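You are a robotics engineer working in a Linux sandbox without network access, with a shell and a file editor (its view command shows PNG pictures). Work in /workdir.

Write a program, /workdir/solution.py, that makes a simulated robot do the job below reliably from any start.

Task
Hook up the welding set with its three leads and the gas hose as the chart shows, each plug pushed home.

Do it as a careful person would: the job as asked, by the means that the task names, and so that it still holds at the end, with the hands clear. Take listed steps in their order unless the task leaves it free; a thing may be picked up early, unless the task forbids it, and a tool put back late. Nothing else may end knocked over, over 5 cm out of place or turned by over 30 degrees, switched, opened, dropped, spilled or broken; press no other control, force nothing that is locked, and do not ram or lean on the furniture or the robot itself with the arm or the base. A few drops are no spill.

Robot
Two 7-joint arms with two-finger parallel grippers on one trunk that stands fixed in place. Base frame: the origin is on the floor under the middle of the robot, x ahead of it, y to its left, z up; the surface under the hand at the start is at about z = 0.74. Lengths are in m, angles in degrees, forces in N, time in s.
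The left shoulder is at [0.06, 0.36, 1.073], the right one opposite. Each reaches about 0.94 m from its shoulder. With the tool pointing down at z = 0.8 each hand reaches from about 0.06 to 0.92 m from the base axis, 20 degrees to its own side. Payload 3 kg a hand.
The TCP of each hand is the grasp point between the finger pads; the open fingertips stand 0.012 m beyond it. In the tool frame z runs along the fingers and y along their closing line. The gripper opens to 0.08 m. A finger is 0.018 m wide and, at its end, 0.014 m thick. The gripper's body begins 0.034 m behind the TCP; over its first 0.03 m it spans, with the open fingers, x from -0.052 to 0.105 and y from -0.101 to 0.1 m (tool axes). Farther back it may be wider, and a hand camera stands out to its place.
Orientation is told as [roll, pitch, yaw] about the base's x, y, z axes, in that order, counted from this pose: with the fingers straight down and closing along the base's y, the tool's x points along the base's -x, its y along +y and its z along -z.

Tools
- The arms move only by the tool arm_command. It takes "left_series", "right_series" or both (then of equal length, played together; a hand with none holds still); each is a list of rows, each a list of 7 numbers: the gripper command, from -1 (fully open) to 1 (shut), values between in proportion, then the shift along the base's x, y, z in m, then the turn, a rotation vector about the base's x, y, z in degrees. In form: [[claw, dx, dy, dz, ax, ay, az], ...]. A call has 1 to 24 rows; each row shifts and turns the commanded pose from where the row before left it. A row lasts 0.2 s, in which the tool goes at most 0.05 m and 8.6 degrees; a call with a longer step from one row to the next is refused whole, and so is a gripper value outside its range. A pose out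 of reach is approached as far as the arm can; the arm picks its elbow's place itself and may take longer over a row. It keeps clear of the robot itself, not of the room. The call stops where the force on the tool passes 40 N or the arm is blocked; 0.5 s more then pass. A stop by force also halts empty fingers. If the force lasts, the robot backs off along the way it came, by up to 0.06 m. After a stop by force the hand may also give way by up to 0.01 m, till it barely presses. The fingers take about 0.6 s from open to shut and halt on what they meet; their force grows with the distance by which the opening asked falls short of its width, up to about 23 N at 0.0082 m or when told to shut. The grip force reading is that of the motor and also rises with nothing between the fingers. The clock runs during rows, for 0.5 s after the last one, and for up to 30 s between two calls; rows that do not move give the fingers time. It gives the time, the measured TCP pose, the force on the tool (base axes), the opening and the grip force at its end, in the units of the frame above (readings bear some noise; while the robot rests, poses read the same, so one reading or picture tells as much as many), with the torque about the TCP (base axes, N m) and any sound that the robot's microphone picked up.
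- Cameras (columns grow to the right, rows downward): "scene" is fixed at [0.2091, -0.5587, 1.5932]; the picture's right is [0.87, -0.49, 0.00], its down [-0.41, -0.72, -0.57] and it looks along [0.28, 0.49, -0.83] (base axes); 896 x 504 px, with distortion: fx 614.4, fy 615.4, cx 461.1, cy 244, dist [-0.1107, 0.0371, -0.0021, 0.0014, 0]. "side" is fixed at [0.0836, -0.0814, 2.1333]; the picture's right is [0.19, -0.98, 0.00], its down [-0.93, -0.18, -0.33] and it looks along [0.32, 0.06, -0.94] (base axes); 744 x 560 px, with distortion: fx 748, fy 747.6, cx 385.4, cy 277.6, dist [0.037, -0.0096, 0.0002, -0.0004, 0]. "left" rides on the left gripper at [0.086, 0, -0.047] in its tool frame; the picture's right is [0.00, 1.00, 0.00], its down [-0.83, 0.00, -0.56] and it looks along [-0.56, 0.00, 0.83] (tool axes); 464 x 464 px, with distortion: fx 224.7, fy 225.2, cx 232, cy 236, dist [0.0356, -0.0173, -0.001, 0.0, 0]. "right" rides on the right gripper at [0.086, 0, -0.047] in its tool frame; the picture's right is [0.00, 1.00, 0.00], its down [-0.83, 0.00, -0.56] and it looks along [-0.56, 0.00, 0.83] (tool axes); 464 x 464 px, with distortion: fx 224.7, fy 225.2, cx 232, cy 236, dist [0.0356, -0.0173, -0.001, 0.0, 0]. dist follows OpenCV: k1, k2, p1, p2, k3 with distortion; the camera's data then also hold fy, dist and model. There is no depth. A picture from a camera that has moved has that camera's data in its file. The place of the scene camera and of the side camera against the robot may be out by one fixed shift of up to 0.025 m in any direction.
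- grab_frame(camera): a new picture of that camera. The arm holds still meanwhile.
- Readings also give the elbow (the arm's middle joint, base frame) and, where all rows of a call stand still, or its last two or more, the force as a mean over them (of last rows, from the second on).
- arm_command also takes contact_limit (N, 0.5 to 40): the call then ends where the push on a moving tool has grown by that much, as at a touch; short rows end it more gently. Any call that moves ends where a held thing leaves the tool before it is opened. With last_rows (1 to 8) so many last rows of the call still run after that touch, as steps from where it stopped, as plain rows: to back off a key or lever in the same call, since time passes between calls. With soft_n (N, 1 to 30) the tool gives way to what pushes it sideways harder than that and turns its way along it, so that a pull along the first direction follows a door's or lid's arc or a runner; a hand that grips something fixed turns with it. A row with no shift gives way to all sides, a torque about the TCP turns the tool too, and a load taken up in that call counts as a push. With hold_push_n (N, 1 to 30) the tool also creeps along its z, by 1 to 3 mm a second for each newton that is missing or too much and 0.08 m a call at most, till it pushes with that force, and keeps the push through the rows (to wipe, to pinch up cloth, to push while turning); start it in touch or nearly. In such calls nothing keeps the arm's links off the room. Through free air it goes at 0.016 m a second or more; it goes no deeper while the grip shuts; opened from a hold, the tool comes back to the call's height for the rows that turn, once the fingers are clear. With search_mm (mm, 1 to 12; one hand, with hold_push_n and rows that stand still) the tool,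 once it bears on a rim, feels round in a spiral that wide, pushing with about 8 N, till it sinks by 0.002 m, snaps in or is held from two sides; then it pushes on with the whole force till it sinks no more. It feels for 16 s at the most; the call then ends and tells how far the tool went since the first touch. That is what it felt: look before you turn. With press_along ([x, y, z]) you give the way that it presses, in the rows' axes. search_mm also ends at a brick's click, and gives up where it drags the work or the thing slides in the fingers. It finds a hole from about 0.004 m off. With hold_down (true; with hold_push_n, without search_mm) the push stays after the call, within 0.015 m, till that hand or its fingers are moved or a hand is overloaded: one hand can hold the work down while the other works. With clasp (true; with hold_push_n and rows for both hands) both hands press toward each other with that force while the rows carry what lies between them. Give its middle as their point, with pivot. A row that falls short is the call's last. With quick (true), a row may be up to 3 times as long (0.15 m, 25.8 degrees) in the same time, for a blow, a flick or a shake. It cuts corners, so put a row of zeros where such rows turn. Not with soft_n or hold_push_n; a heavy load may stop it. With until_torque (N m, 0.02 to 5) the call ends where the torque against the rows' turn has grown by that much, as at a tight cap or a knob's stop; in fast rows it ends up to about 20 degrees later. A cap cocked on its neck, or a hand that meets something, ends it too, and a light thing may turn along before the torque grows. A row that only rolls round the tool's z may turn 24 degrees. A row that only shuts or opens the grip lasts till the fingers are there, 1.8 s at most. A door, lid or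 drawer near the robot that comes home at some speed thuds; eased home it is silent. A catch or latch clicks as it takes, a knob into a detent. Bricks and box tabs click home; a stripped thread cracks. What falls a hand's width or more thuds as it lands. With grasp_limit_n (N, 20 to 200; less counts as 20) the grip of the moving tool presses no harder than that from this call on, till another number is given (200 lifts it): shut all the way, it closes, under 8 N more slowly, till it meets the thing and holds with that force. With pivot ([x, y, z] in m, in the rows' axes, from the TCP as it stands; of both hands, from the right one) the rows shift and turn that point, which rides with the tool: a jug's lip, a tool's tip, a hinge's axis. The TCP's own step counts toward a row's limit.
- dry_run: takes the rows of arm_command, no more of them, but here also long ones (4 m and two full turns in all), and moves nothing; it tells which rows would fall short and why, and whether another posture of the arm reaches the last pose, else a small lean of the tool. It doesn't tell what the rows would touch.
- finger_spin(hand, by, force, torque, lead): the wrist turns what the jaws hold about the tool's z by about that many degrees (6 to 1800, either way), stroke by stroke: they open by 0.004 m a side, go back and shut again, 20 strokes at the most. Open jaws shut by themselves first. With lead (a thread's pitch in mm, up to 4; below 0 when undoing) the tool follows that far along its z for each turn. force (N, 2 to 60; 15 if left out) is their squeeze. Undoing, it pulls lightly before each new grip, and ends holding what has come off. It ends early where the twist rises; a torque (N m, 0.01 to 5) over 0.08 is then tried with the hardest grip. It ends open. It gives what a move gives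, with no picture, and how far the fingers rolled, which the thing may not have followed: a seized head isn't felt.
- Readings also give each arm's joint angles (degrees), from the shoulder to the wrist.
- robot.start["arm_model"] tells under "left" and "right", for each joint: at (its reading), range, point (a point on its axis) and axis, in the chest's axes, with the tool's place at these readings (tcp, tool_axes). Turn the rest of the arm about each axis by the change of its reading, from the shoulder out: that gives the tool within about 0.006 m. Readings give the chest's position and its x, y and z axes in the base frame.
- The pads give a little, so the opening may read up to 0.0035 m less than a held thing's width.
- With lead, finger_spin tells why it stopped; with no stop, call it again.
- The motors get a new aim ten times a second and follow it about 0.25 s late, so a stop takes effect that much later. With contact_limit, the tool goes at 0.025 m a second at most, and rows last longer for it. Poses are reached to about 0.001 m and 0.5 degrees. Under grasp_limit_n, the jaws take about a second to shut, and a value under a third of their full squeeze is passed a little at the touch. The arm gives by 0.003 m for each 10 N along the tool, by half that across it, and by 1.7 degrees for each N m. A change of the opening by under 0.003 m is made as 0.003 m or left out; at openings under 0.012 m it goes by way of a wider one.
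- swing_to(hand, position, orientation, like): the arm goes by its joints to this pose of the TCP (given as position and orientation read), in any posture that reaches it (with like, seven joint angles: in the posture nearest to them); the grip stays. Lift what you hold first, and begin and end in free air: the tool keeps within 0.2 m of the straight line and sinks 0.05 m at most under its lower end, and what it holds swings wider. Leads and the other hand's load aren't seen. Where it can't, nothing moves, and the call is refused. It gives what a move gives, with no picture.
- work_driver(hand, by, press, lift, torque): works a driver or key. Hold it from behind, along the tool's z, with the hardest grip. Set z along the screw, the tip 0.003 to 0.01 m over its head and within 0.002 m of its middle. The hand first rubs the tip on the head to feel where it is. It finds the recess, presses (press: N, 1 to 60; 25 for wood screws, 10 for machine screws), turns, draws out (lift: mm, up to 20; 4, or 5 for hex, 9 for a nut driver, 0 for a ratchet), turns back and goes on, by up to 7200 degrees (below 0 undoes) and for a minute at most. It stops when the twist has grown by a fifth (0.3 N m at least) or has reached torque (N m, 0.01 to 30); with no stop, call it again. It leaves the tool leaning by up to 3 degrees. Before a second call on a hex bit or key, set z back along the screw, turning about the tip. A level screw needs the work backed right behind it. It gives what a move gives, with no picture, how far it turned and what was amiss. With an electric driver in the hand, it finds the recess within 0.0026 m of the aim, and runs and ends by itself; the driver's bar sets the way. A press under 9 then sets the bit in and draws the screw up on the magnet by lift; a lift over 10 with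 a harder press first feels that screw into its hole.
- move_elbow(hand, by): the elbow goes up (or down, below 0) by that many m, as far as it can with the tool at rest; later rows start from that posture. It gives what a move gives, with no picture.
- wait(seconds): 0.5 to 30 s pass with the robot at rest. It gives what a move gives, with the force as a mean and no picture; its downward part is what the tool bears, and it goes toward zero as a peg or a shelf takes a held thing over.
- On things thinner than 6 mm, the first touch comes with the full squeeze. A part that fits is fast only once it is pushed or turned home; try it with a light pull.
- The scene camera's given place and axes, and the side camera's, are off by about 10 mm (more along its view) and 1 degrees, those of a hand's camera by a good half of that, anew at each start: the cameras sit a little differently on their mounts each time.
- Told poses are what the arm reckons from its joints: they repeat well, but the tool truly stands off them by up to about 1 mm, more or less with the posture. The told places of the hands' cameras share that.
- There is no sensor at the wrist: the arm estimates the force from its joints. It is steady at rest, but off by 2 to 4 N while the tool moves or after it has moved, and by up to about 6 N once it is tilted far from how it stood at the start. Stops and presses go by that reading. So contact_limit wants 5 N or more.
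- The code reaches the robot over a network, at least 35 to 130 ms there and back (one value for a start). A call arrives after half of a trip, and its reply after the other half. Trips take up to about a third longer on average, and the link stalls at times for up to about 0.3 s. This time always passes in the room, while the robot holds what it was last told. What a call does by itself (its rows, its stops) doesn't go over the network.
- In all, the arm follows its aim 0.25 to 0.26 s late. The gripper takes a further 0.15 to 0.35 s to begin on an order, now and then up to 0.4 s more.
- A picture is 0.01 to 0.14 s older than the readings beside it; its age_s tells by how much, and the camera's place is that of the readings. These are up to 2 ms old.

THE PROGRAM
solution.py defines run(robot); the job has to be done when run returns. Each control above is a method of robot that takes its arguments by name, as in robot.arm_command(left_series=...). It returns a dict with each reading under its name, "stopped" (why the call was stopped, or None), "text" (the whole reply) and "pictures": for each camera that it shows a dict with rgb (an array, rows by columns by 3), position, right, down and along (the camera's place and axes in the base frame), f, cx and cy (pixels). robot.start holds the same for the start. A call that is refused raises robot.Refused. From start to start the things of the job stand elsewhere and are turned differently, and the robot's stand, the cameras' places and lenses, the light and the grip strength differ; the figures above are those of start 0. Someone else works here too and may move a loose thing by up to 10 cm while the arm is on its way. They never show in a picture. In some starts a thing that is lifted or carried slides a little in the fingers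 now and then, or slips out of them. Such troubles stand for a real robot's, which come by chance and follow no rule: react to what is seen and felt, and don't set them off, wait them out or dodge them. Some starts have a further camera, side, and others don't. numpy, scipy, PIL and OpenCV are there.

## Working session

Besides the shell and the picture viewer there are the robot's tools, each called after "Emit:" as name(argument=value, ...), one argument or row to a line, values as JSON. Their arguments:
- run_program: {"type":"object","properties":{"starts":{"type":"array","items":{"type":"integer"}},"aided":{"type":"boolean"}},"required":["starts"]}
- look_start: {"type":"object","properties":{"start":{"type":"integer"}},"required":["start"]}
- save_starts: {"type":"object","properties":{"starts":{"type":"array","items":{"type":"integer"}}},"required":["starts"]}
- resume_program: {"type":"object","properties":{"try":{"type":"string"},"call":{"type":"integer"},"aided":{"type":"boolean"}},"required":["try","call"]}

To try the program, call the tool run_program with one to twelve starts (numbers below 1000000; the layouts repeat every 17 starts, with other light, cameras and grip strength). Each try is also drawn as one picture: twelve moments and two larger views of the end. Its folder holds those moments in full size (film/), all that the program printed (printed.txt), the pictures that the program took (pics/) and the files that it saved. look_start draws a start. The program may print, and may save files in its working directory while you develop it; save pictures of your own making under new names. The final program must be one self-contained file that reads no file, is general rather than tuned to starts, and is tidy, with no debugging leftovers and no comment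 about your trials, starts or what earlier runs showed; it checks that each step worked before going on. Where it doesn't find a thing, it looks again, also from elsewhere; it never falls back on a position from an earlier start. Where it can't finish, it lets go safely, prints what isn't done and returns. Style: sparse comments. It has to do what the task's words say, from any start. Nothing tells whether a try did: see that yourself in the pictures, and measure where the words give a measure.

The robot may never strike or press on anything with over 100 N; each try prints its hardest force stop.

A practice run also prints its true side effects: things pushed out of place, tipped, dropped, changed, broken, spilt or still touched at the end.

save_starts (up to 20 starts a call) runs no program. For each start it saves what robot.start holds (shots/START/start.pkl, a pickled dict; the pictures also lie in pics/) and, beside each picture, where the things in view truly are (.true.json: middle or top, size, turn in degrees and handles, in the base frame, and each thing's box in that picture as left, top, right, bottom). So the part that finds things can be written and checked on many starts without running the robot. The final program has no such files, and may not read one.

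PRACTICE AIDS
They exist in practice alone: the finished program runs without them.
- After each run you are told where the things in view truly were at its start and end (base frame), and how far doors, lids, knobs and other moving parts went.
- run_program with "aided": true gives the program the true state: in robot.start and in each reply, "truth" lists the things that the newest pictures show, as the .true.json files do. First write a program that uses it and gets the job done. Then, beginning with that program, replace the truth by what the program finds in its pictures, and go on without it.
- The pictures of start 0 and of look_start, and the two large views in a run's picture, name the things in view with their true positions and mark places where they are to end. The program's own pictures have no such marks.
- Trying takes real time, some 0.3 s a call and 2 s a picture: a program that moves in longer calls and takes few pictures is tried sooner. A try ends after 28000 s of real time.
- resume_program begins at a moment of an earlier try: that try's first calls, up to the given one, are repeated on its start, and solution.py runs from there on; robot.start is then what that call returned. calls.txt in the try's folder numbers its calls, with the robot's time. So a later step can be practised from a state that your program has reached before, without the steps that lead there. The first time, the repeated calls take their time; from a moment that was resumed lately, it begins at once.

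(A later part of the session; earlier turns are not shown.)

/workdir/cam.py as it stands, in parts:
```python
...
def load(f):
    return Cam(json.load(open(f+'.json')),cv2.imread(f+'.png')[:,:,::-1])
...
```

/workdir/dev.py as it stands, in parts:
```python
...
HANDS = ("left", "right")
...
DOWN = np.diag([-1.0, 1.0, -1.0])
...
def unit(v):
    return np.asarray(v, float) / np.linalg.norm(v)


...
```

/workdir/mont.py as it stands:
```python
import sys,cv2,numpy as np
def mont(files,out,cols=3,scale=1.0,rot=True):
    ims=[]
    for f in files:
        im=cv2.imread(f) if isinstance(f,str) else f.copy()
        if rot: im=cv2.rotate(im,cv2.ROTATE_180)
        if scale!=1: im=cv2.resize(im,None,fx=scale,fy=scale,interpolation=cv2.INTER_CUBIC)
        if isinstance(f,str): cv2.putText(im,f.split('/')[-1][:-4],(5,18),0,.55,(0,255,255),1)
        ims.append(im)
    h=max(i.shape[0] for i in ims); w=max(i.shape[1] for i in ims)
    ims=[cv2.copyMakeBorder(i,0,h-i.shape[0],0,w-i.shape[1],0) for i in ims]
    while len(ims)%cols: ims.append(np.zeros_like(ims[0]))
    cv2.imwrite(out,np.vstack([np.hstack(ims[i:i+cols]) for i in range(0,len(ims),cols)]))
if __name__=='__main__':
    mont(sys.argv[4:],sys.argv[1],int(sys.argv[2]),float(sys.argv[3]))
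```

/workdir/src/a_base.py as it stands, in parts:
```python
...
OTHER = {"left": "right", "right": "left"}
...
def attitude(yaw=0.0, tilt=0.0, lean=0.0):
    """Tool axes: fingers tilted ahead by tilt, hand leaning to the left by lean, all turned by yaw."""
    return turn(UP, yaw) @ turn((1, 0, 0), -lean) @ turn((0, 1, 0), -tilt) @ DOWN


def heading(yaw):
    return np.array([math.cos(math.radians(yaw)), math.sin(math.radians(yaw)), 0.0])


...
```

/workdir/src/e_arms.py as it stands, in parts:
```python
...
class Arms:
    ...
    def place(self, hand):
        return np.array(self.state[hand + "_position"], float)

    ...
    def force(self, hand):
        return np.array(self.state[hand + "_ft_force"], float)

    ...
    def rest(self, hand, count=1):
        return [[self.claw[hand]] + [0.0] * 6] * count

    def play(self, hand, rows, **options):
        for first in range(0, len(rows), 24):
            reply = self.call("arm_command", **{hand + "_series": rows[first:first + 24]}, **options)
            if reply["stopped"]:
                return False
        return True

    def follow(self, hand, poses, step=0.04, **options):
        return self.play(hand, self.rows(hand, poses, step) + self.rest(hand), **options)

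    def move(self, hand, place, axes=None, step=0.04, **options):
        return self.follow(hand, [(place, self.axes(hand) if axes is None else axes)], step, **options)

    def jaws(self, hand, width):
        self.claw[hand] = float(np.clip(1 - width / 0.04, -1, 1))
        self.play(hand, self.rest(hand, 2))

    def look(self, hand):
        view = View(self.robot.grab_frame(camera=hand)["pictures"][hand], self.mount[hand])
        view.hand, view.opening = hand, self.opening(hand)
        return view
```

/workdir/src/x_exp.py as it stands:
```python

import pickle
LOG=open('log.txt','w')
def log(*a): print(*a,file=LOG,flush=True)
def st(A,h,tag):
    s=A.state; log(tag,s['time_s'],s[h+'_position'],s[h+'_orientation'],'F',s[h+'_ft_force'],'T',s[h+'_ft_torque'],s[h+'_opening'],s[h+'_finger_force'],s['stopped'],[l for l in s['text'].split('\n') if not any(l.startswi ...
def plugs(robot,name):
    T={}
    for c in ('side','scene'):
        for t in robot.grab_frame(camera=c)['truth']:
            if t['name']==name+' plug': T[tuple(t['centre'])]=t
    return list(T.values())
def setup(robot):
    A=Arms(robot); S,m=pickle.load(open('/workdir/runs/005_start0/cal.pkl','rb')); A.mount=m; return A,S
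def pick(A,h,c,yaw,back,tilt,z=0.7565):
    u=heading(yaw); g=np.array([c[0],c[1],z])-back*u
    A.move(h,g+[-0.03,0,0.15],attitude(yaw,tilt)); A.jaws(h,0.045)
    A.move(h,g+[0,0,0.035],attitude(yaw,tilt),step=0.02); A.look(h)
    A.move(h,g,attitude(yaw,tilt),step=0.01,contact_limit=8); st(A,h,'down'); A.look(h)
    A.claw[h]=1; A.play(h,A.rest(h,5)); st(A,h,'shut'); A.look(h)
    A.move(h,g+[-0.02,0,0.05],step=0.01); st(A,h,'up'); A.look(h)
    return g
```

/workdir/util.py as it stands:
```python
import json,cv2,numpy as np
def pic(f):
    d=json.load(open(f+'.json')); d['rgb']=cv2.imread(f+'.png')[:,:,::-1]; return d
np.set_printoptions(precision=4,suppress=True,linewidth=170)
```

View /workdir/v/a.png

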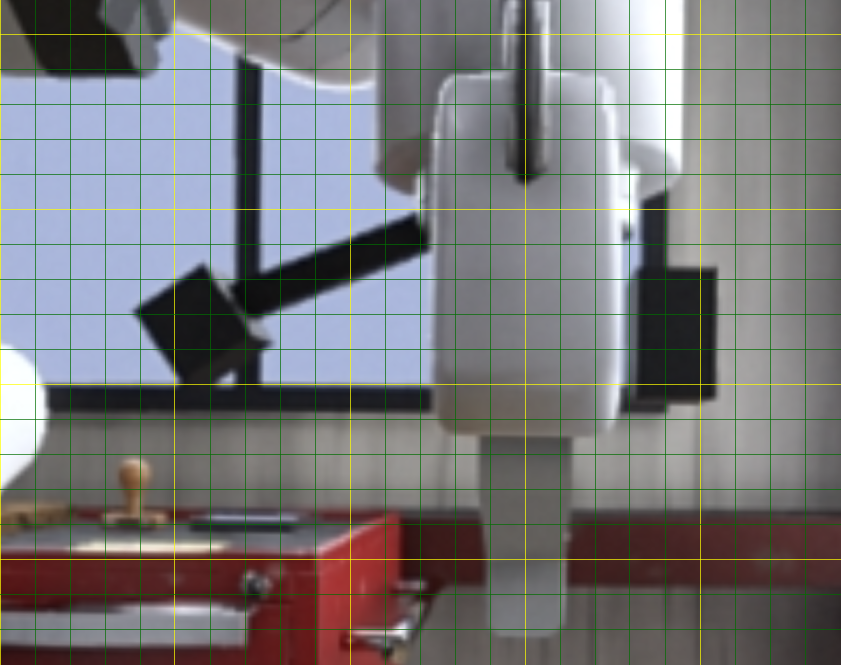

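Emit:
run_program(
  starts=[0],
)

```text
start 0: the program ran to its end; ended at 85 s after 50 calls; force stops 1, the hardest at 40 N; side effects: none; picture: runs/007_start0/film.png
truly, at the start (base frame, m): black lead middle [0.421, 0.343, 0.746]; black plug middle [0.544, 0.336, 0.75], turned -119.0 degrees; black plug middle [0.494, 0.245, 0.75], turned -119.0 degrees; red lead middle [0.404, 0.129, 0.746]; red plug middle [0.525, 0.116, 0.75], turned -121.0 degrees; red plug middle [0.471, 0.027, 0.75], turned -121.0 degrees; yellow lead middle [0.399, -0.083, 0.745]; yellow plug middle [0.521, -0.078, 0.75], turned -113.0 degrees; yellow plug middle [0.48, -0.173, 0.75], turned -113.0 degrees; blue hose middle [0.296, -0.233, 0.745]; blue plug middle [0.419, -0.244, 0.748], turned -120.0 degrees; blue plug middle [0.367, -0.334, 0.748], turned -120.0 degrees; long rib middle [0.52, -0.524, 0.769], turned 0.0 degrees
truly, at the end (base frame, m): black lead middle [0.421, 0.343, 0.746]; black plug middle [0.544, 0.336, 0.75], turned -119.0 degrees; black plug middle [0.494, 0.245, 0.75], turned -119.0 degrees; red lead middle [0.404, 0.129, 0.746]; red plug middle [0.525, 0.116, 0.75], turned -121.0 degrees; red plug middle [0.471, 0.027, 0.75], turned -121.0 degrees; yellow lead middle [0.399, -0.083, 0.745]; yellow plug middle [0.521, -0.078, 0.75], turned -113.0 degrees; yellow plug middle [0.48, -0.173, 0.75], turned -113.0 degrees; blue hose middle [0.296, -0.233, 0.745]; blue plug middle [0.419, -0.244, 0.748], turned -120.0 degrees; blue plug middle [0.367, -0.334, 0.748], turned -120.0 degrees; long rib middle [0.52, -0.524, 0.769], turned 0.0 degrees; long apron middle [0.52, -0.558, 0.769], turned 0.0 degrees; long rib middle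 [0.52, -0.592, 0.769], turned 0.0 degrees; long apron middle [0.52, -0.626, 0.769], turned 0.0 degrees
```

```bash
cd /workdir; cut -c1-150 runs/007_start0/log.txt
```

```text
tilt 0 18.5 [0.5, 0.4555, 0.7526] [0.0, 0.0, 0.0] F [-1.5, 0.0, -0.6] T [0.0, -0.15, -0.01] 0.0799 0.1 None ['stops so far: 1, the hardest at 40 N']
tilt 25 25.9 [0.5003, 0.4546, 0.7551] [0.1, -24.8, -0.2] F [-1.8, -1.3, -1.2] T [0.26, -0.12, -0.01] 0.0799 0.0 None ['stops so far: 1, the hardest at
tilt 30 31.0 [0.5003, 0.455, 0.7862] [-0.3, -30.0, 0.3] F [-1.9, -0.8, -1.3] T [0.06, -0.1, 0.09] 0.0799 0.0 None ['stops so far: 1, the hardest at 40
tilt 35 35.1 [0.5012, 0.4555, 0.808] [-0.4, -32.3, -0.1] F [-4.6, 0.6, 0.7] T [-0.08, -0.26, -0.04] 0.0799 0.1 None ['stops so far: 1, the hardest at 
tilt 40 39.2 [0.5001, 0.4553, 0.8143] [-0.3, -32.6, -0.1] F [-1.7, 0.7, -1.6] T [0.0, -0.2, 0.0] 0.0799 0.1 None ['stops so far: 1, the hardest at 40 
tilt 50 43.4 [0.5009, 0.4559, 0.8159] [-0.6, -33.0, 0.1] F [-1.6, 0.0, -2.7] T [0.02, -0.29, 0.02] 0.0799 0.0 None ['stops so far: 1, the hardest at 4
knob tilt 25 55.8 [0.5441, -0.23, 0.7902] [0.2, -24.8, 0.2] F [-1.4, -0.4, -1.8] T [0.26, -0.38, -0.04] 0.0204 0.0 None ['stops so far: 1, the hardest
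knob tilt 30 64.3 [0.5506, -0.2298, 0.7896] [0.0, -29.8, 0.2] F [-1.5, -1.7, -0.3] T [0.22, -0.29, 0.21] 0.0204 0.0 None ['stops so far: 1, the hardes
knob tilt 35 73.0 [0.5572, -0.2299, 0.7895] [-0.1, -35.3, -0.2] F [-1.2, -0.7, -0.5] T [0.12, -0.1, 0.12] 0.0204 0.0 None ['stops so far: 1, the harde
knob tilt 40 82.0 [0.5602, -0.2296, 0.7909] [-0.1, -39.8, 0.1] F [-3.2, -0.2, -3.5] T [0.03, -0.14, 0.0] 0.0204 0.3 None ['stops so far: 1, the hardes
```

View /workdir/runs/007_start0/film.png

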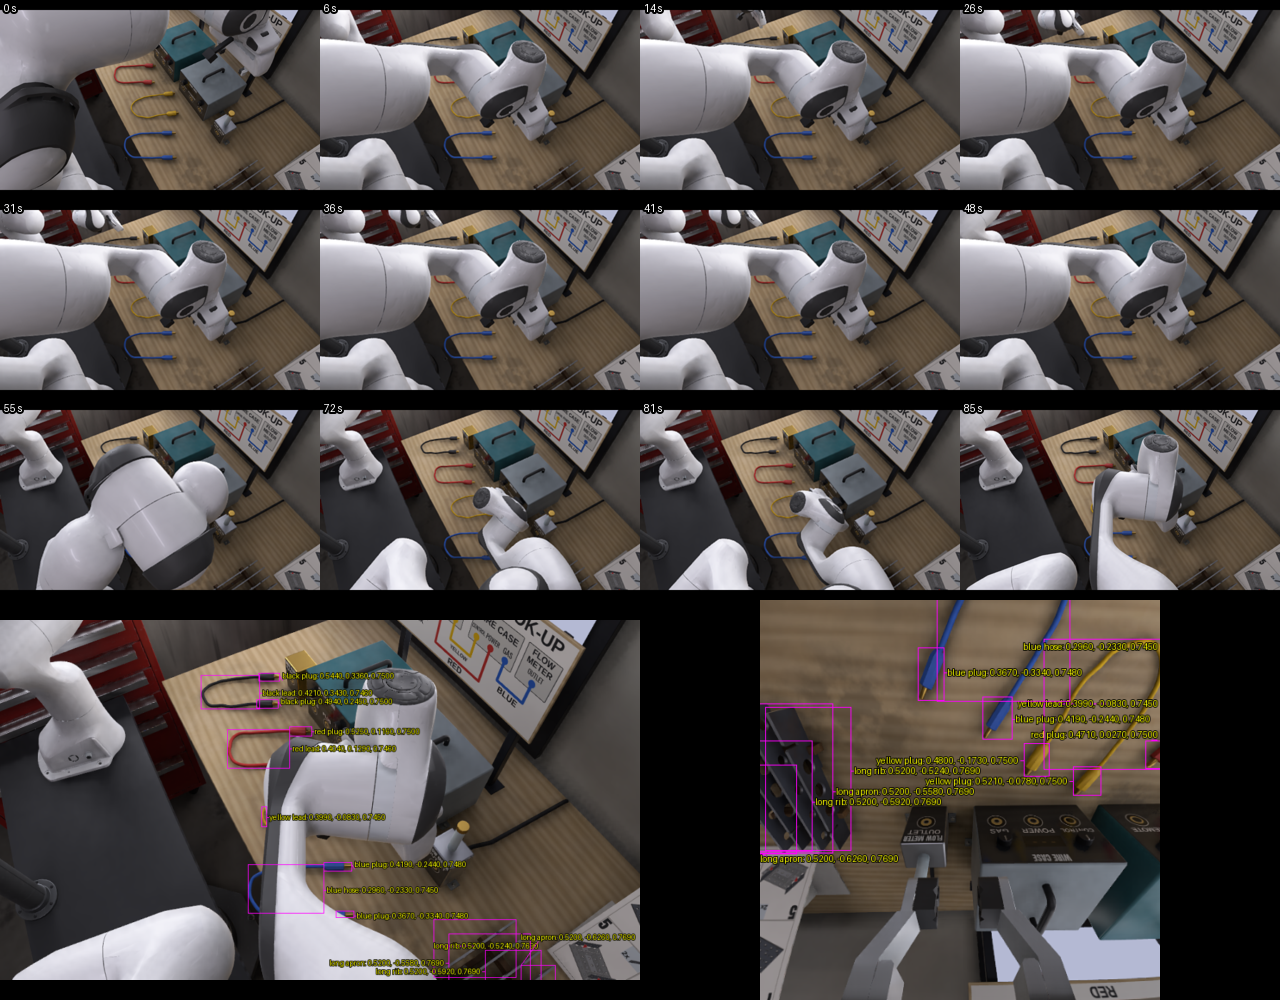

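```bash
cd /workdir; cat > src/x_1.py <<'EOF'
def run(robot):
    A,S=setup(robot); h='left'
    y=0.455
    def j(tag): log(tag,A.state[h+'_position'],A.state[h+'_orientation'],A.state[h+'_joint angles'],A.state[h+'_elbow'],A.state[h+'_ft_force'],(A.state['stopped'] or '')[:90])
    for z,tilt in ((1.0,0),(0.9,0),(0.85,0),(0.8,0),(0.8,15),(0.8,25),(0.8,30),(0.8,35)):
        A.move(h,[0.5,y,z],attitude(0,tilt),contact_limit=10); j(tilt)
    robot.grab_frame(camera='side'); robot.grab_frame(camera='scene')
    A.move(h,[0.45,0.3,0.9],attitude(0,20)); j('b')
    for x,y in ((0.42,0.25),(0.38,0.15),(0.36,0.3),(0.35,0.0)):
        A.move(h,[x,y,0.82],attitude(0,28),contact_limit=10); j('c')
    A.move(h,[0.45,0.3,1.05],attitude(0,0)); j('d')
    A.move(h,[0.45,0.3,1.05],attitude(100,30)); j('d'); A.look(h)
EOF
cat src/a_base.py src/b_sockets.py src/e_arms.py src/x_exp.py src/x_1.py > solution.py
```

```text
(no output)
```

Emit:
run_program(
  starts=[0],
)

```text
start 0: the program ran to its end; ended at 57 s after 18 calls; force stops 0; side effects: none; picture: runs/008_start0/film.png
truly, at the start (base frame, m): black lead middle [0.421, 0.343, 0.746]; black plug middle [0.544, 0.336, 0.75], turned -119.0 degrees; black plug middle [0.494, 0.245, 0.75], turned -119.0 degrees; red lead middle [0.404, 0.129, 0.746]; red plug middle [0.525, 0.116, 0.75], turned -121.0 degrees; red plug middle [0.471, 0.027, 0.75], turned -121.0 degrees; yellow lead middle [0.399, -0.083, 0.745]; yellow plug middle [0.521, -0.078, 0.75], turned -113.0 degrees; yellow plug middle [0.48, -0.173, 0.75], turned -113.0 degrees; blue hose middle [0.296, -0.233, 0.745]; blue plug middle [0.419, -0.244, 0.748], turned -120.0 degrees; blue plug middle [0.367, -0.334, 0.748], turned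 -120.0 degrees; long rib middle [0.52, -0.524, 0.769], turned 0.0 degrees
truly, at the end (base frame, m): black lead middle [0.421, 0.343, 0.746]; black plug middle [0.544, 0.336, 0.75], turned -119.0 degrees; black plug middle [0.494, 0.245, 0.75], turned -119.0 degrees; red lead middle [0.404, 0.129, 0.746]; red plug middle [0.525, 0.116, 0.75], turned -121.0 degrees; red plug middle [0.471, 0.027, 0.75], turned -121.0 degrees; yellow lead middle [0.399, -0.083, 0.745]; yellow plug middle [0.521, -0.078, 0.75], turned -113.0 degrees; yellow plug middle [0.48, -0.173, 0.75], turned -113.0 degrees; blue hose middle [0.296, -0.233, 0.745]; blue plug middle [0.419, -0.244, 0.748], turned -120.0 degrees; blue plug middle [0.367, -0.334, 0.748], turned -120.0 degrees; long rib middle [0.52, -0.524, 0.769], turned 0.0 degrees
```

```bash
cd /workdir; cut -c1-250 runs/008_start0/log.txt; P=runs/008_start0/pics; python3 -c "
from mont import *
import glob
P='$P/'
mont([sorted(glob.glob(P+'*side.png'))[-1], cv2.rotate(cv2.imread(sorted(glob.glob(P+'*left.png'))[-1]),cv2.ROTATE_180)],'v/a.png',2,1,False)"
```

```text
0 [0.4999, 0.4552, 1.0001] [0.0, 0.0, 0.0] [-3.2, -11.4, -8.9, 142.6, -2.3, 48.6, -10.4] [0.0771, 0.3739, 1.399] [-2.6, -1.6, -1.0] 
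0 [0.5, 0.4549, 0.9003] [0.0, 0.0, 0.0] [-3.0, 0.8, -9.2, 146.9, 0.2, 32.3, -12.4] [0.145, 0.378, 1.3879] [-1.5, -0.1, 0.0] 
0 [0.4999, 0.455, 0.8494] [0.0, 0.0, 0.0] [-3.2, 8.8, -8.4, 147.1, 3.1, 24.3, -14.4] [0.1881, 0.3791, 1.373] [-1.4, -0.7, -0.2] 
0 [0.5, 0.4554, 0.8004] [0.0, 0.0, 0.0] [-4.6, 17.2, -6.4, 145.9, 6.5, 17.0, -17.0] [0.2311, 0.3829, 1.351] [-1.2, -1.4, 0.0] 
15 [0.4999, 0.4547, 0.7997] [-0.1, -15.1, 0.0] [-26.0, 19.0, 16.1, 153.1, 18.9, -6.5, -30.4] [0.2301, 0.417, 1.346] [-1.5, -0.8, -2.4] 
25 [0.4999, 0.4554, 0.8] [0.1, -24.7, 0.0] [-41.6, 24.7, 28.7, 156.5, 11.6, -22.8, -29.2] [0.234, 0.462, 1.3301] [-2.3, -1.4, -0.3] 
30 [0.5003, 0.4544, 0.8002] [-0.1, -29.9, 0.1] [-45.7, 28.6, 30.7, 157.6, 6.7, -31.2, -28.2] [0.2391, 0.483, 1.3171] [-2.2, -1.9, -0.6] 
35 [0.5005, 0.455, 0.8009] [-0.2, -31.1, 0.1] [-41.1, 27.9, 24.5, 157.9, -0.2, -32.7, -21.8] [0.244, 0.4752, 1.3169] [-1.8, -1.2, 0.2] 
b [0.4498, 0.2996, 0.8997] [0.0, -19.8, 0.1] [-23.2, -10.2, 40.7, 167.7, 25.4, 1.3, -7.1] [0.086, 0.3132, 1.395] [-2.6, -0.2, -0.9] 
c [0.42, 0.2507, 0.82] [0.3, -28.1, -0.3] [-108.9, -22.8, 131.8, 170.5, -6.4, -31.5, 35.1] [0.1742, 0.216, 1.3432] [-3.3, 0.9, 0.3] 
c [0.3804, 0.1498, 0.8196] [-0.2, -27.9, -0.1] [-82.5, -23.2, 130.9, 168.1, 12.7, -21.6, 40.8] [0.0991, 0.179, 1.342] [-1.5, 0.8, -1.1] 
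c [0.372, 0.2154, 0.8204] [-0.2, -27.9, 0.3] [-121.7, -15.9, 163.7, 173.8, 27.1, -32.9, 17.8] [0.165, 0.2339, 1.3549] [-1.4, 0.2, -2.3] 
c [0.35, 0.0001, 0.82] [0.2, -28.0, 0.0] [-54.1, -39.4, 126.7, 147.3, 55.6, 3.5, 25.6] [-0.026, 0.1279, 1.286] [-1.8, 0.5, -1.2] 
d [0.4496, 0.3007, 1.0491] [-0.2, -0.1, -0.2] [-35.9, -34.3, 41.7, 147.1, 25.3, 62.2, -12.1] [-0.011, 0.2408, 1.3691] [-1.7, -1.6, 0.4] 
d [0.4502, 0.2987, 1.0512] [0.2, -29.8, 100.3] [-62.1, -63.2, 70.8, 138.9, 28.6, 76.5, 83.0] [0.003, 0.085, 1.2391] [2.6, -0.2, -0.6] 
```

View /workdir/v/a.png

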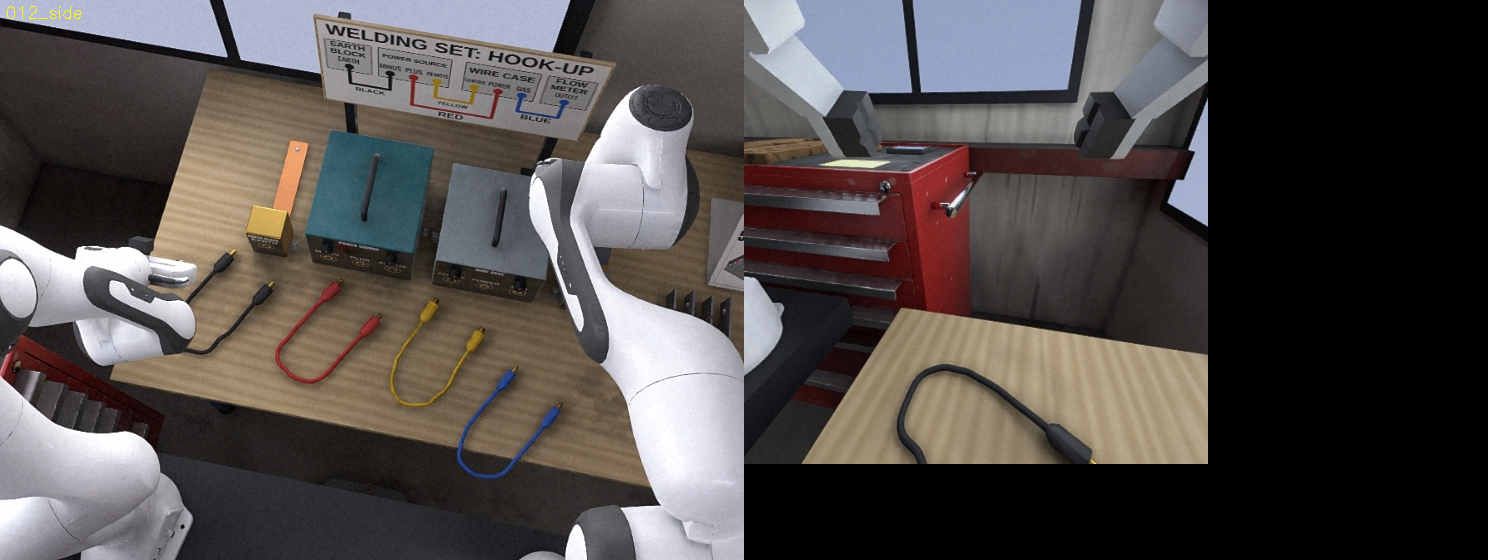

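```bash
cd /workdir; head -8 runs/007_start0/calls.txt; cat runs/007_start0/printed.txt | head -5; cat > src/d_kin.py <<'EOF'


# Arm kinematics

class Chain:
    def __init__(self, model, chest_place, chest_axes):
        chest_axes = np.array(chest_axes, float).T
        self.at = np.radians(model["at"])
        self.low, self.high = np.radians(model["range"]).T
        self.points = np.array(model["point"]) @ chest_axes.T + chest_place
        self.pins = np.array([unit(axis) for axis in model["axis"]]) @ chest_axes.T
        self.tcp = chest_axes @ model["tcp"] + chest_place
        self.tool = chest_axes @ np.array(model["tool_axes"]).T

    def forward(self, joints):
        spin, shift, points, pins = np.eye(3), np.zeros(3), [], []
        steps = Rotation.from_rotvec(self.pins * (joints - self.at)[:, None]).as_matrix()
        for point, pin, step in zip(self.points, self.pins, steps):
            points.append(spin @ point + shift)
            pins.append(spin @ pin)
            shift = shift + spin @ (point - step @ point)
            spin = spin @ step
        return spin @ self.tcp + shift, spin @ self.tool, np.array(points), np.array(pins)

    def solve(self, place, axes, seed, margin=0.05):
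        """Joint angles near seed that reach the pose inside their ranges, or None."""
        joints = np.array(seed, float)
        low, high = self.low + margin, self.high - margin
        for _ in range(60):
            tcp, tool, points, pins = self.forward(joints)
            error = np.r_[place - tcp, 0.3 * Rotation.from_matrix(axes @ tool.T).as_rotvec()]
            if np.linalg.norm(error) < 0.001:
                return joints
            jacobian = np.c_[np.cross(pins, tcp - points), 0.3 * pins].T
            for _ in range(2):
                step = jacobian.T @ np.linalg.solve(jacobian @ jacobian.T + 4e-4 * np.eye(6), error)
                jacobian = jacobian * ~(((joints <= low) & (step < 0)) | ((joints >= high) & (step > 0)))
            joints = np.clip(joints + step * min(1.0, 0.35 / (np.abs(step).max() + 1e-9)), low, high)
        return None
EOF
cat src/a_base.py src/b_sockets.py src/d_kin.py > dev.py; python3 -c "
from dev import *
from util import *
import pickle,time
d=pickle.load(open('shots/0/start.pkl','rb'))
C={h:Chain(d['arm_model'][h],np.array(d['chest position']),d['chest axes']) for h in HANDS}
c=C['left']
for q in ([-45.7, 28.6, 30.7, 157.6, 6.7, -31.2, -28.2],[-62.1, -63.2, 70.8, 138.9, 28.6, 76.5, 83.0]):
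    p,R,pts,_=c.forward(np.radians(q)); print(p,Rotation.from_matrix(R@DOWN).as_euler('xyz',degrees=True),pts[3])
t=time.time()
ys=np.arange(0.45,-0.46,-0.075)
for yaw in (-30,0,30):
  print('yaw',yaw,'    ',ys.round(2))
  for x in (0.72,0.65,0.58,0.52,0.46,0.40,0.35):
    row=[]
    for y in ys:
        best=-1; q=c.at
        for tilt in range(0,41,4):
            r=c.solve(np.array([x,y,0.756]),attitude(yaw,tilt),q)
            if r is not None: best=tilt; q=r
        row.append(best)
    print(x,' '.join(f'{b:4d}' for b in row))
print(time.time()-t)
"
```

```text
1 2.4 s arm_command
2 4.3 s arm_command
3 6.0 s arm_command
4 8.4 s arm_command
5 13.9 s arm_command
6 17.4 s arm_command
7 18.5 s wait
8 19.8 s arm_command
[0.5002 0.4551 0.7999] [ -0.1369 -29.8936   0.1751] [0.2394 0.4834 1.3166]
[0.4504 0.2985 1.0514] [  0.1931 -29.7085 100.3582] [0.0027 0.0851 1.2398]
yaw -30      [ 0.45  0.38  0.3   0.22  0.15  0.07 -0.   -0.08 -0.15 -0.23 -0.3  -0.38 -0.45]
0.72   40   40   40   40   40   40   40   40   40   40   -1   -1   -1
0.65   40   40   40   40   40   40   40   40   40   40   -1   -1   -1
0.58   40   40   36   32   32   36   36   40   40   40   40   -1   -1
0.52   40   32   28   28   28   32   36   40   40   40   40   40   -1
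0.46   40   28   24   20   24   28   32   36   40   40   40   40   -1
0.4   40   20   16   16   20   24   28   36   40   40   40   40   -1
0.35   24   12    8   12   16   20   28   36   40   40   40   40   40
yaw 0      [ 0.45  0.38  0.3   0.22  0.15  0.07 -0.   -0.08 -0.15 -0.23 -0.3  -0.38 -0.45]
0.72   40   40   40   40   40   40   40   40   40   -1   -1   -1   -1
0.65   36   36   36   36   40   40   40   40   40   40   -1   -1   -1
0.58   28   28   28   32   36   40   40   40   40   40   28   -1   -1
0.52   24   24   24   28   32   40   40   40   40   40   40   -1   -1
0.46   20   20   20   24   28   40   40   40   40   40   40   40   -1
0.4   16   16   16   20   24   40   40   40   40   40   40   40   -1
0.35   12    8    8   16   24   40   40   40   40   40   40   40   -1
yaw 30      [ 0.45  0.38  0.3   0.22  0.15  0.07 -0.   -0.08 -0.15 -0.23 -0.3  -0.38 -0.45]
0.72   40   40   40   40   40   40   40   40   -1   -1   -1   -1   -1
0.65   40   40   40   40   40   40   40   40   40   -1   -1   -1   -1
0.58   32   36   40   40   40   40   40   40   40   40   -1   -1   -1
0.52   28   32   40   40   40   40   40   40   40   40   -1   -1   -1
0.46   20   24   36   40   40   40   40   40   40   40   40   -1   -1
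0.4   16   16   24   40   40   40   40   40   40   40   40   -1   -1
0.35   12    8   16   40   40   40   40   40   40   40   40   12   -1
11.069729089736938
```

```bash
cd /workdir
cat > src/x_1.py <<'EOF'
LEN={'black':0.056,'red':0.056,'yellow':0.053,'blue':0.058}
def run(robot):
    A,S=setup(robot)
    park={'left':[0.40,0.5,1.05],'right':[0.40,-0.5,1.05]}
    for h in HANDS: A.move(h,park[h],attitude())
    for name,h,k,which in [('black','left',1,min),('black','left',0,max),('red','left',2,max),('red','left',5,min),('yellow','left',3,max),('yellow','left',4,min),('blue','right',6,max),('blue','right',7,min)]:
        A.move(OTHER[h],park[OTHER[h]],attitude())
        A.move(h,[0.47,S[k][1]*0.8,1.0],attitude(0,-20))
        T={tuple(t['centre']):t for t in robot.grab_frame(camera=h)['truth'] if t['name']==name+' plug'}
        log([(t['centre'],t['yaw']+90,t['tilt']) for t in T.values()])
        t=which([t for t in T.values() if t['centre'][2]<0.78],key=lambda t:t['centre'][1])
        tilt=27; L=LEN[name]; back=0.035+(L-0.0425)-L/2; c=t['centre']; yaw=t['yaw']+90
        u=heading(yaw); g=np.array([c[0],c[1],0.757])-back*u; R=attitude(yaw,tilt)
        A.move(h,g-0.13*R[:,2],R); A.jaws(h,0.04)
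        A.move(h,g-0.04*R[:,2],R,step=0.02)
        A.move(h,g,R,step=0.006,contact_limit=8); st(A,h,name+' down')
        A.claw[h]=1; A.play(h,A.rest(h,5)); st(A,h,'shut'); A.look(h)
        s=S[k]; tip=back+L/2; dz=A.place(h)[2]-c[2]
        A.follow(h,[(g-0.03*u+[0,0,0.07],R),(s+[-tip-0.04,0,0.03],attitude(0,tilt)),(s+[-tip-0.02,0,dz],attitude(0,tilt))],step=0.02)
        A.move(h,s+[-tip-0.003,0,dz],attitude(0,tilt),step=0.005); st(A,h,'near'); A.look(h); f0=A.force(h)
        for i in range(16):
            A.play(h,[[1,0.002,0,0,0,0,0]]+A.rest(h,2)); f=A.force(h)-f0
            extra=[l for l in A.state['text'].split('\n') if not any(l.startswith(k) for k in('left','right','chest','time','stopped'))]
            log('   in %.1f'%((A.place(h)[0]+tip-s[0])*1000),f.round(1),extra if extra else '')
            if f[0]<-30 or A.state['stopped']: break
        A.look(h)
        A.play(h,[[1,-0.003,0,0,0,0,0]]+A.rest(h,2))
        A.jaws(h,0.04)
        A.move(h,A.place(h)-0.1*attitude(0,tilt)[:,2])
    A.move(h,[0.47,0,1.0],attitude(0,-20)); A.look(h)
EOF
cat src/a_base.py src/b_sockets.py src/e_arms.py src/x_exp.py src/x_1.py > solution.py
```

```text
(no output)
```

Emit:
run_program(
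  starts=[0],
  aided=true,
)

```text
start 0: the program ran to its end; ended at 346 s after 250 calls; force stops 2, the hardest at 54 N; side effects: none; picture: runs/009_start0/film.png
truly, at the start (base frame, m): black lead middle [0.421, 0.343, 0.746]; black plug middle [0.544, 0.336, 0.75], turned -119.0 degrees; black plug middle [0.494, 0.245, 0.75], turned -119.0 degrees; red lead middle [0.404, 0.129, 0.746]; red plug middle [0.525, 0.116, 0.75], turned -121.0 degrees; red plug middle [0.471, 0.027, 0.75], turned -121.0 degrees; yellow lead middle [0.399, -0.083, 0.745]; yellow plug middle [0.521, -0.078, 0.75], turned -113.0 degrees; yellow plug middle [0.48, -0.173, 0.75], turned -113.0 degrees; blue hose middle [0.296, -0.233, 0.745]; blue plug middle [0.419, -0.244, 0.748], turned -120.0 degrees; blue plug middle [0.367, -0.334, 0.748], turned -120.0 degrees; long rib middle [0.52, -0.524, 0.769], turned 0.0 degrees
truly, at the end (base frame, m): black lead middle [0.464, 0.168, 0.792]; black plug middle [0.561, 0.254, 0.79], turned -88.0 degrees; black plug middle [0.56, 0.134, 0.79], turned -92.0 degrees; red lead middle [0.425, -0.044, 0.748]; red plug middle [0.507, 0.053, 0.75], turned -66.0 degrees; red plug middle [0.55, -0.063, 0.75], turned -73.0 degrees; yellow lead middle [0.42, -0.056, 0.745]; yellow plug middle [0.524, 0.019, 0.75], turned -80.0 degrees; yellow plug middle [0.533, -0.122, 0.75], turned -96.0 degrees; blue hose middle [0.451, -0.294, 0.779]; blue plug middle [0.562, -0.233, 0.79], turned -90.0 degrees; blue plug middle [0.562, -0.355, 0.79], turned -90.0 degrees
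```

```bash
cd /workdir; python3 - <<'EOF'
import re
out=[]
for l in open('runs/009_start0/log.txt'):
    l=l.rstrip()
    if l.startswith('   in'):
        m=re.match(r'\s+in (\S+) \[\s*(\S+)\s+(\S+)\s+(\S+?)\s*\](.*)',l); print(f'{m[1]}:{m[2]}{m[5].strip()[:90]}',end=' ')
    else: print('\n'+re.sub(r' T \[.*?\]','',l)[:170],end=' ')
EOF
```

```text
[([0.544, 0.336, 0.75], -29.0, 90), ([0.494, 0.245, 0.75], -29.0, 90)] 
black down 18.0 [0.4763, 0.2548, 0.757] [-0.1, -27.0, -29.1] F [-3.4, 0.9, -0.6] 0.04 0.1 None [] 
shut 20.1 [0.4763, 0.2548, 0.757] [-0.1, -27.0, -28.6] F [-3.5, 0.7, -0.6] 0.0196 22.6 None [] 
near 25.6 [0.5229, 0.1322, 0.7974] [0.2, -27.1, 0.0] F [-1.8, -1.1, -2.8] 0.0196 22.8 None [] -1.0:-0.1 1.2:-0.4 1.9:-2.6 4.2:-3.8 4.9:-6.3 7.0:-7.3 8.4:-10. 9.1:-13.5 9.5:-16. 10.5:-20.2 12.9:-18.8 14.4:-21.9['heard: snap'] 14.4:-25.8 15.1:-32.7 
[([0.495, 0.298, 0.751], 34.0, 90), ([0.561, 0.133, 0.79], 0.0, 89)] 
black down 58.2 [0.4776, 0.2868, 0.7574] [0.1, -27.1, 33.8] F [-1.1, -0.9, -0.8] 0.0396 0.0 None [] 
shut 60.2 [0.4784, 0.2862, 0.7573] [0.1, -27.2, 34.3] F [-1.3, -0.5, 0.1] 0.0204 22.7 None [] 
near 65.5 [0.5241, 0.2544, 0.7965] [-0.3, -26.9, -0.1] F [-3.7, -1.0, -0.5] 0.0204 23.6 None [] -0.6:-0.1 1.0:0.8 2.8:-0.7 4.4:-2. 5.9:-2.4 8.0:-3.5 8.9:-7.1 9.9:-9.6 12.4:-9.2 13.9:-8.7['heard: snap'] 14.0:-13.9 14.1:-21. 15.6:-23.2 16.7:-24.6 19.2:-23.3 20.0:-28.1 
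[([0.525, 0.116, 0.75], -31.0, 90), ([0.471, 0.027, 0.75], -31.0, 90)] 
red down 102.6 [0.5078, 0.1269, 0.7575] [0.0, -27.1, -31.1] F [-2.2, 1.2, -1.1] 0.04 0.1 None [] 
shut 104.6 [0.5076, 0.127, 0.7577] [0.0, -27.1, -31.1] F [-2.1, 0.7, -1.2] 0.0196 23.1 None [] 
near 110.1 [0.5217, 0.0697, 0.7966] [0.0, -27.0, 0.7] F [-19.9, 5.6, -1.7] 0.0196 23.4 None [] -2.2:0.8 0.3:0. 1.2:-2.5 1.3:-7. 1.3:-10.7 1.4:-15.3 1.6:-21.3 -0.5:3.8['stops so far: 1, the hardest at 42 N'] 
[([0.539, 0.069, 0.75], -5.0, 90), ([0.537, -0.021, 0.75], 1.0, 90)] 
red down 134.4 [0.5167, -0.0213, 0.7568] [-0.2, -26.7, 1.3] F [-2.7, 0.9, -1.7] 0.0403 0.0 None ['stops so far: 2, the hardest at 54 N'] 
shut 136.5 [0.5167, -0.0212, 0.7569] [-0.2, -26.7, 0.8] F [-2.7, 0.5, -1.2] 0.0196 23.5 None ['stops so far: 2, the hardest at 54 N'] 
near 140.2 [0.488, -0.0831, 0.82] [-1.5, -27.8, 1.0] F [-1.7, -0.4, -0.2] 0.0196 23.0 None ['stops so far: 2, the hardest at 54 N'] -35.7:-0.7['stops so far: 2, the hardest at 54 N'] -33.4:-1.2['stops so far: 2, the hardest at 54 N'] -32.1:-1.['stops so far: 2, the hardest at 54 N'] -29.5:-0.9['stops so far: 2, the hardest at 54 N'] -27.3:-0.9['stops so far: 2, the hardest at 54 N'] -25.8:-0.9['stops so far: 2, the hardest at 54 N'] -23.6:-1.8['stops so far: 2, the hardest at 54 N'] -21.9:-1.7['stops so far: 2, the hardest at 54 N'] -19.7:-1.3['stops so far: 2, the hardest at 54 N'] -18.3:-1.4['stops so far: 2, the hardest at 54 N'] -16.0:-1.4['stops so far: 2, the hardest at 54 N'] -16.8:-0.8['stops so far: 2, the hardest at 54 N'] -14.9:-1.1['stops so far: 2, the hardest at 54 N'] -12.4:-1.1['stops so far: 2, the hardest at 54 N'] -10.4:-1.8['stops so far: 2, the hardest at 54 N'] -8.7:-1.2['stops so far: 2, the hardest at 54 N'] 
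[([0.521, -0.078, 0.75], -23.0, 90), ([0.48, -0.173, 0.75], -23.0, 90)] 
yellow down 174.6 [0.5003, -0.0691, 0.7673] [-0.1, -27.1, -23.0] F [-2.2, -0.4, 4.1] 0.0396 0.0 stopped in row 7 (left hand): the force on the tool changed by as much as  
shut 176.6 [0.4997, -0.0694, 0.7653] [-0.1, -27.1, -23.0] F [-1.3, -1.4, 1.5] 0.0 17.9 None ['stops so far: 2, the hardest at 54 N'] 
near 181.5 [0.5269, 0.0067, 0.8057] [0.0, -27.2, -0.2] F [-2.0, 0.2, -1.4] 0.0 17.9 None ['stops so far: 2, the hardest at 54 N'] -0.6:0.2['stops so far: 2, the hardest at 54 N'] 1.0:0.4['stops so far: 2, the hardest at 54 N'] 3.3:-0.1['stops so far: 2, the hardest at 54 N'] 4.6:-0.4['stops so far: 2, the hardest at 54 N'] 7.3:0.['stops so far: 2, the hardest at 54 N'] 9.3:-0.4['stops so far: 2, the hardest at 54 N'] 11.1:-0.3['stops so far: 2, the hardest at 54 N'] 13.5:-0.7['stops so far: 2, the hardest at 54 N'] 15.8:-0.2['stops so far: 2, the hardest at 54 N'] 17.1:0.6['stops so far: 2, the hardest at 54 N'] 19.5:-0.1['stops so far: 2, the hardest at 54 N'] 20.4:-3.3['stops so far: 2, the hardest at 54 N'] 20.8:-8.3['stops so far: 2, the hardest at 54 N'] 21.2:-13.3['stops so far: 2, the hardest at 54 N'] 21.7:-19.1['stops so far: 2, the hardest at 54 N'] 22.2:-25.3['stops so far: 2, the hardest at 54 N'] 
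[([0.526, 0.022, 0.75], 18.0, 90), ([0.48, -0.174, 0.75], -22.0, 90)] 
yellow down 216.8 [0.4625, -0.1669, 0.7566] [0.0, -26.9, -21.8] F [-3.5, 1.7, 0.0] 0.04 0.1 None ['stops so far: 2, the hardest at 54 N'] 
shut 218.9 [0.4625, -0.1668, 0.7565] [0.0, -26.9, -21.8] F [-3.4, 1.5, 0.0] 0.0185 23.7 None ['stops so far: 2, the hardest at 54 N'] 
near 222.8 [0.4775, -0.1218, 0.8154] [-0.7, -27.9, -8.3] F [-3.5, 0.7, -0.2] 0.0185 22.5 None ['stops so far: 2, the hardest at 54 N'] -50.1:0.1['stops so far: 2, the hardest at 54 N'] -47.8:-0.4['stops so far: 2, the hardest at 54 N'] -46.1:0.3['stops so far: 2, the hardest at 54 N'] -44.5:0.6['stops so far: 2, the hardest at 54 N'] -42.3:1.1['stops so far: 2, the hardest at 54 N'] -40.1:1.6['stops so far: 2, the hardest at 54 N'] -37.9:2.['stops so far: 2, the hardest at 54 N'] -36.5:2.['stops so far: 2, the hardest at 54 N'] -34.5:0.7['stops so far: 2, the hardest at 54 N'] -32.5:-0.2['stops so far: 2, the hardest at 54 N'] -30.4:0.7['stops so far: 2, the hardest at 54 N'] -30.8:0.7['stops so far: 2, the hardest at 54 N'] -28.6:1.1['stops so far: 2, the hardest at 54 N'] -27.3:1.4['stops so far: 2, the hardest at 54 N'] -25.0:1.7['stops so far: 2, the hardest at 54 N'] -23.1:1.7['stops so far: 2, the hardest at 54 N'] 
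[([0.419, -0.244, 0.748], -30.0, 90), ([0.367, -0.334, 0.748], -30.0, 90)] 
blue down 264.8 [0.3996, -0.2332, 0.758] [0.0, -27.2, -29.9] F [-1.6, -2.3, 0.6] 0.04 0.1 None ['stops so far: 2, the hardest at 54 N'] 
shut 266.9 [0.4, -0.2324, 0.7571] [0.0, -26.8, -30.2] F [-1.1, -1.4, 0.1] 0.0159 23.0 None ['stops so far: 2, the hardest at 54 N'] 
near 271.9 [0.5213, -0.2328, 0.7995] [-0.3, -27.0, 0.3] F [-2.6, 1.2, 0.6] 0.0159 23.0 None ['stops so far: 2, the hardest at 54 N'] -1.2:-0.2['stops so far: 2, the hardest at 54 N'] 0.9:-0.7['stops so far: 2, the hardest at 54 N'] 3.0:-2.['stops so far: 2, the hardest at 54 N'] 4.3:-4.5['stops so far: 2, the hardest at 54 N'] 5.0:-7.1['stops so far: 2, the hardest at 54 N'] 7.5:-4.7['stops so far: 2, the hardest at 54 N'] 9.3:-8.2['stops so far: 2, the hardest at 54 N'] 9.8:-11.7['stops so far: 2, the hardest at 54 N'] 10.5:-15.6['stops so far: 2, the hardest at 54 N'] 11.4:-19.2['stops so far: 2, the hardest at 54 N'] 14.7:-14.6['heard: snap', 'stops so far: 2, the hardest at 54 N'] 15.2:-17.6['stops so far: 2, the hardest at 54 N'] 15.4:-26.7['stops so far: 2, the hardest at 54 N'] 16.1:-29.6['stops so far: 2, the hardest at 54 N'] 19.1:-27.9['stops so far: 2, the hardest at 54 N'] 21.6:-27.['stops so far: 2, the hardest at 54 N'] 
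[([0.562, -0.233, 0.79], 0.0, 90), ([0.426, -0.42, 0.749], -60.0, 90)] 
blue down 308.7 [0.4161, -0.4014, 0.7571] [0.2, -27.0, -59.9] F [-1.7, -0.1, 0.5] 0.04 0.0 None ['stops so far: 2, the hardest at 54 N'] 
shut 310.8 [0.4161, -0.4014, 0.7571] [0.3, -27.0, -59.9] F [-1.6, 0.0, 0.5] 0.0163 22.9 None ['stops so far: 2, the hardest at 54 N'] 
near 317.0 [0.5214, -0.3537, 0.7978] [-0.2, -26.8, 0.4] F [-1.9, -1.9, -1.9] 0.0163 23.6 None ['stops so far: 2, the hardest at 54 N'] -1.2:0.5['stops so far: 2, the hardest at 54 N'] 1.2:-0.7['stops so far: 2, the hardest at 54 N'] 2.9:-0.5['stops so far: 2, the hardest at 54 N'] 4.7:-3.2['stops so far: 2, the hardest at 54 N'] 6.3:-5.5['stops so far: 2, the hardest at 54 N'] 7.9:-4.9['stops so far: 2, the hardest at 54 N'] 9.7:-5.4['stops so far: 2, the hardest at 54 N'] 10.8:-8.2['stops so far: 2, the hardest at 54 N'] 11.5:-11.7['stops so far: 2, the hardest at 54 N'] 12.7:-14.2['stops so far: 2, the hardest at 54 N'] 14.9:-14.2['stops so far: 2, the hardest at 54 N'] 16.7:-14.5['heard: snap', 'stops so far: 2, the hardest at 54 N'] 16.9:-20.8['stops so far: 2, the hardest at 54 N'] 17.5:-24.7['stops so far: 2, the hardest at 54 N'] 20.6:-22.['stops so far: 2, the hardest at 54 N'] 22.2:-22.8['stops so far: 2, the hardest at 54 N'] 
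```

```bash
cd /workdir; P=runs/009_start0/pics; L=($(ls $P/*_left.png)); echo ${#L[@]}; python3 mont.py v/a.png 4 0.85 ${L[5]} ${L[9]} ${L[10]} ${L[11]} ${L[12]} ${L[13]} ${L[14]} ${L[15]} ${L[17]} ${L[18]} ${L[21]} $(ls $P/*_right.png | tail -1)
```

```text
25
```

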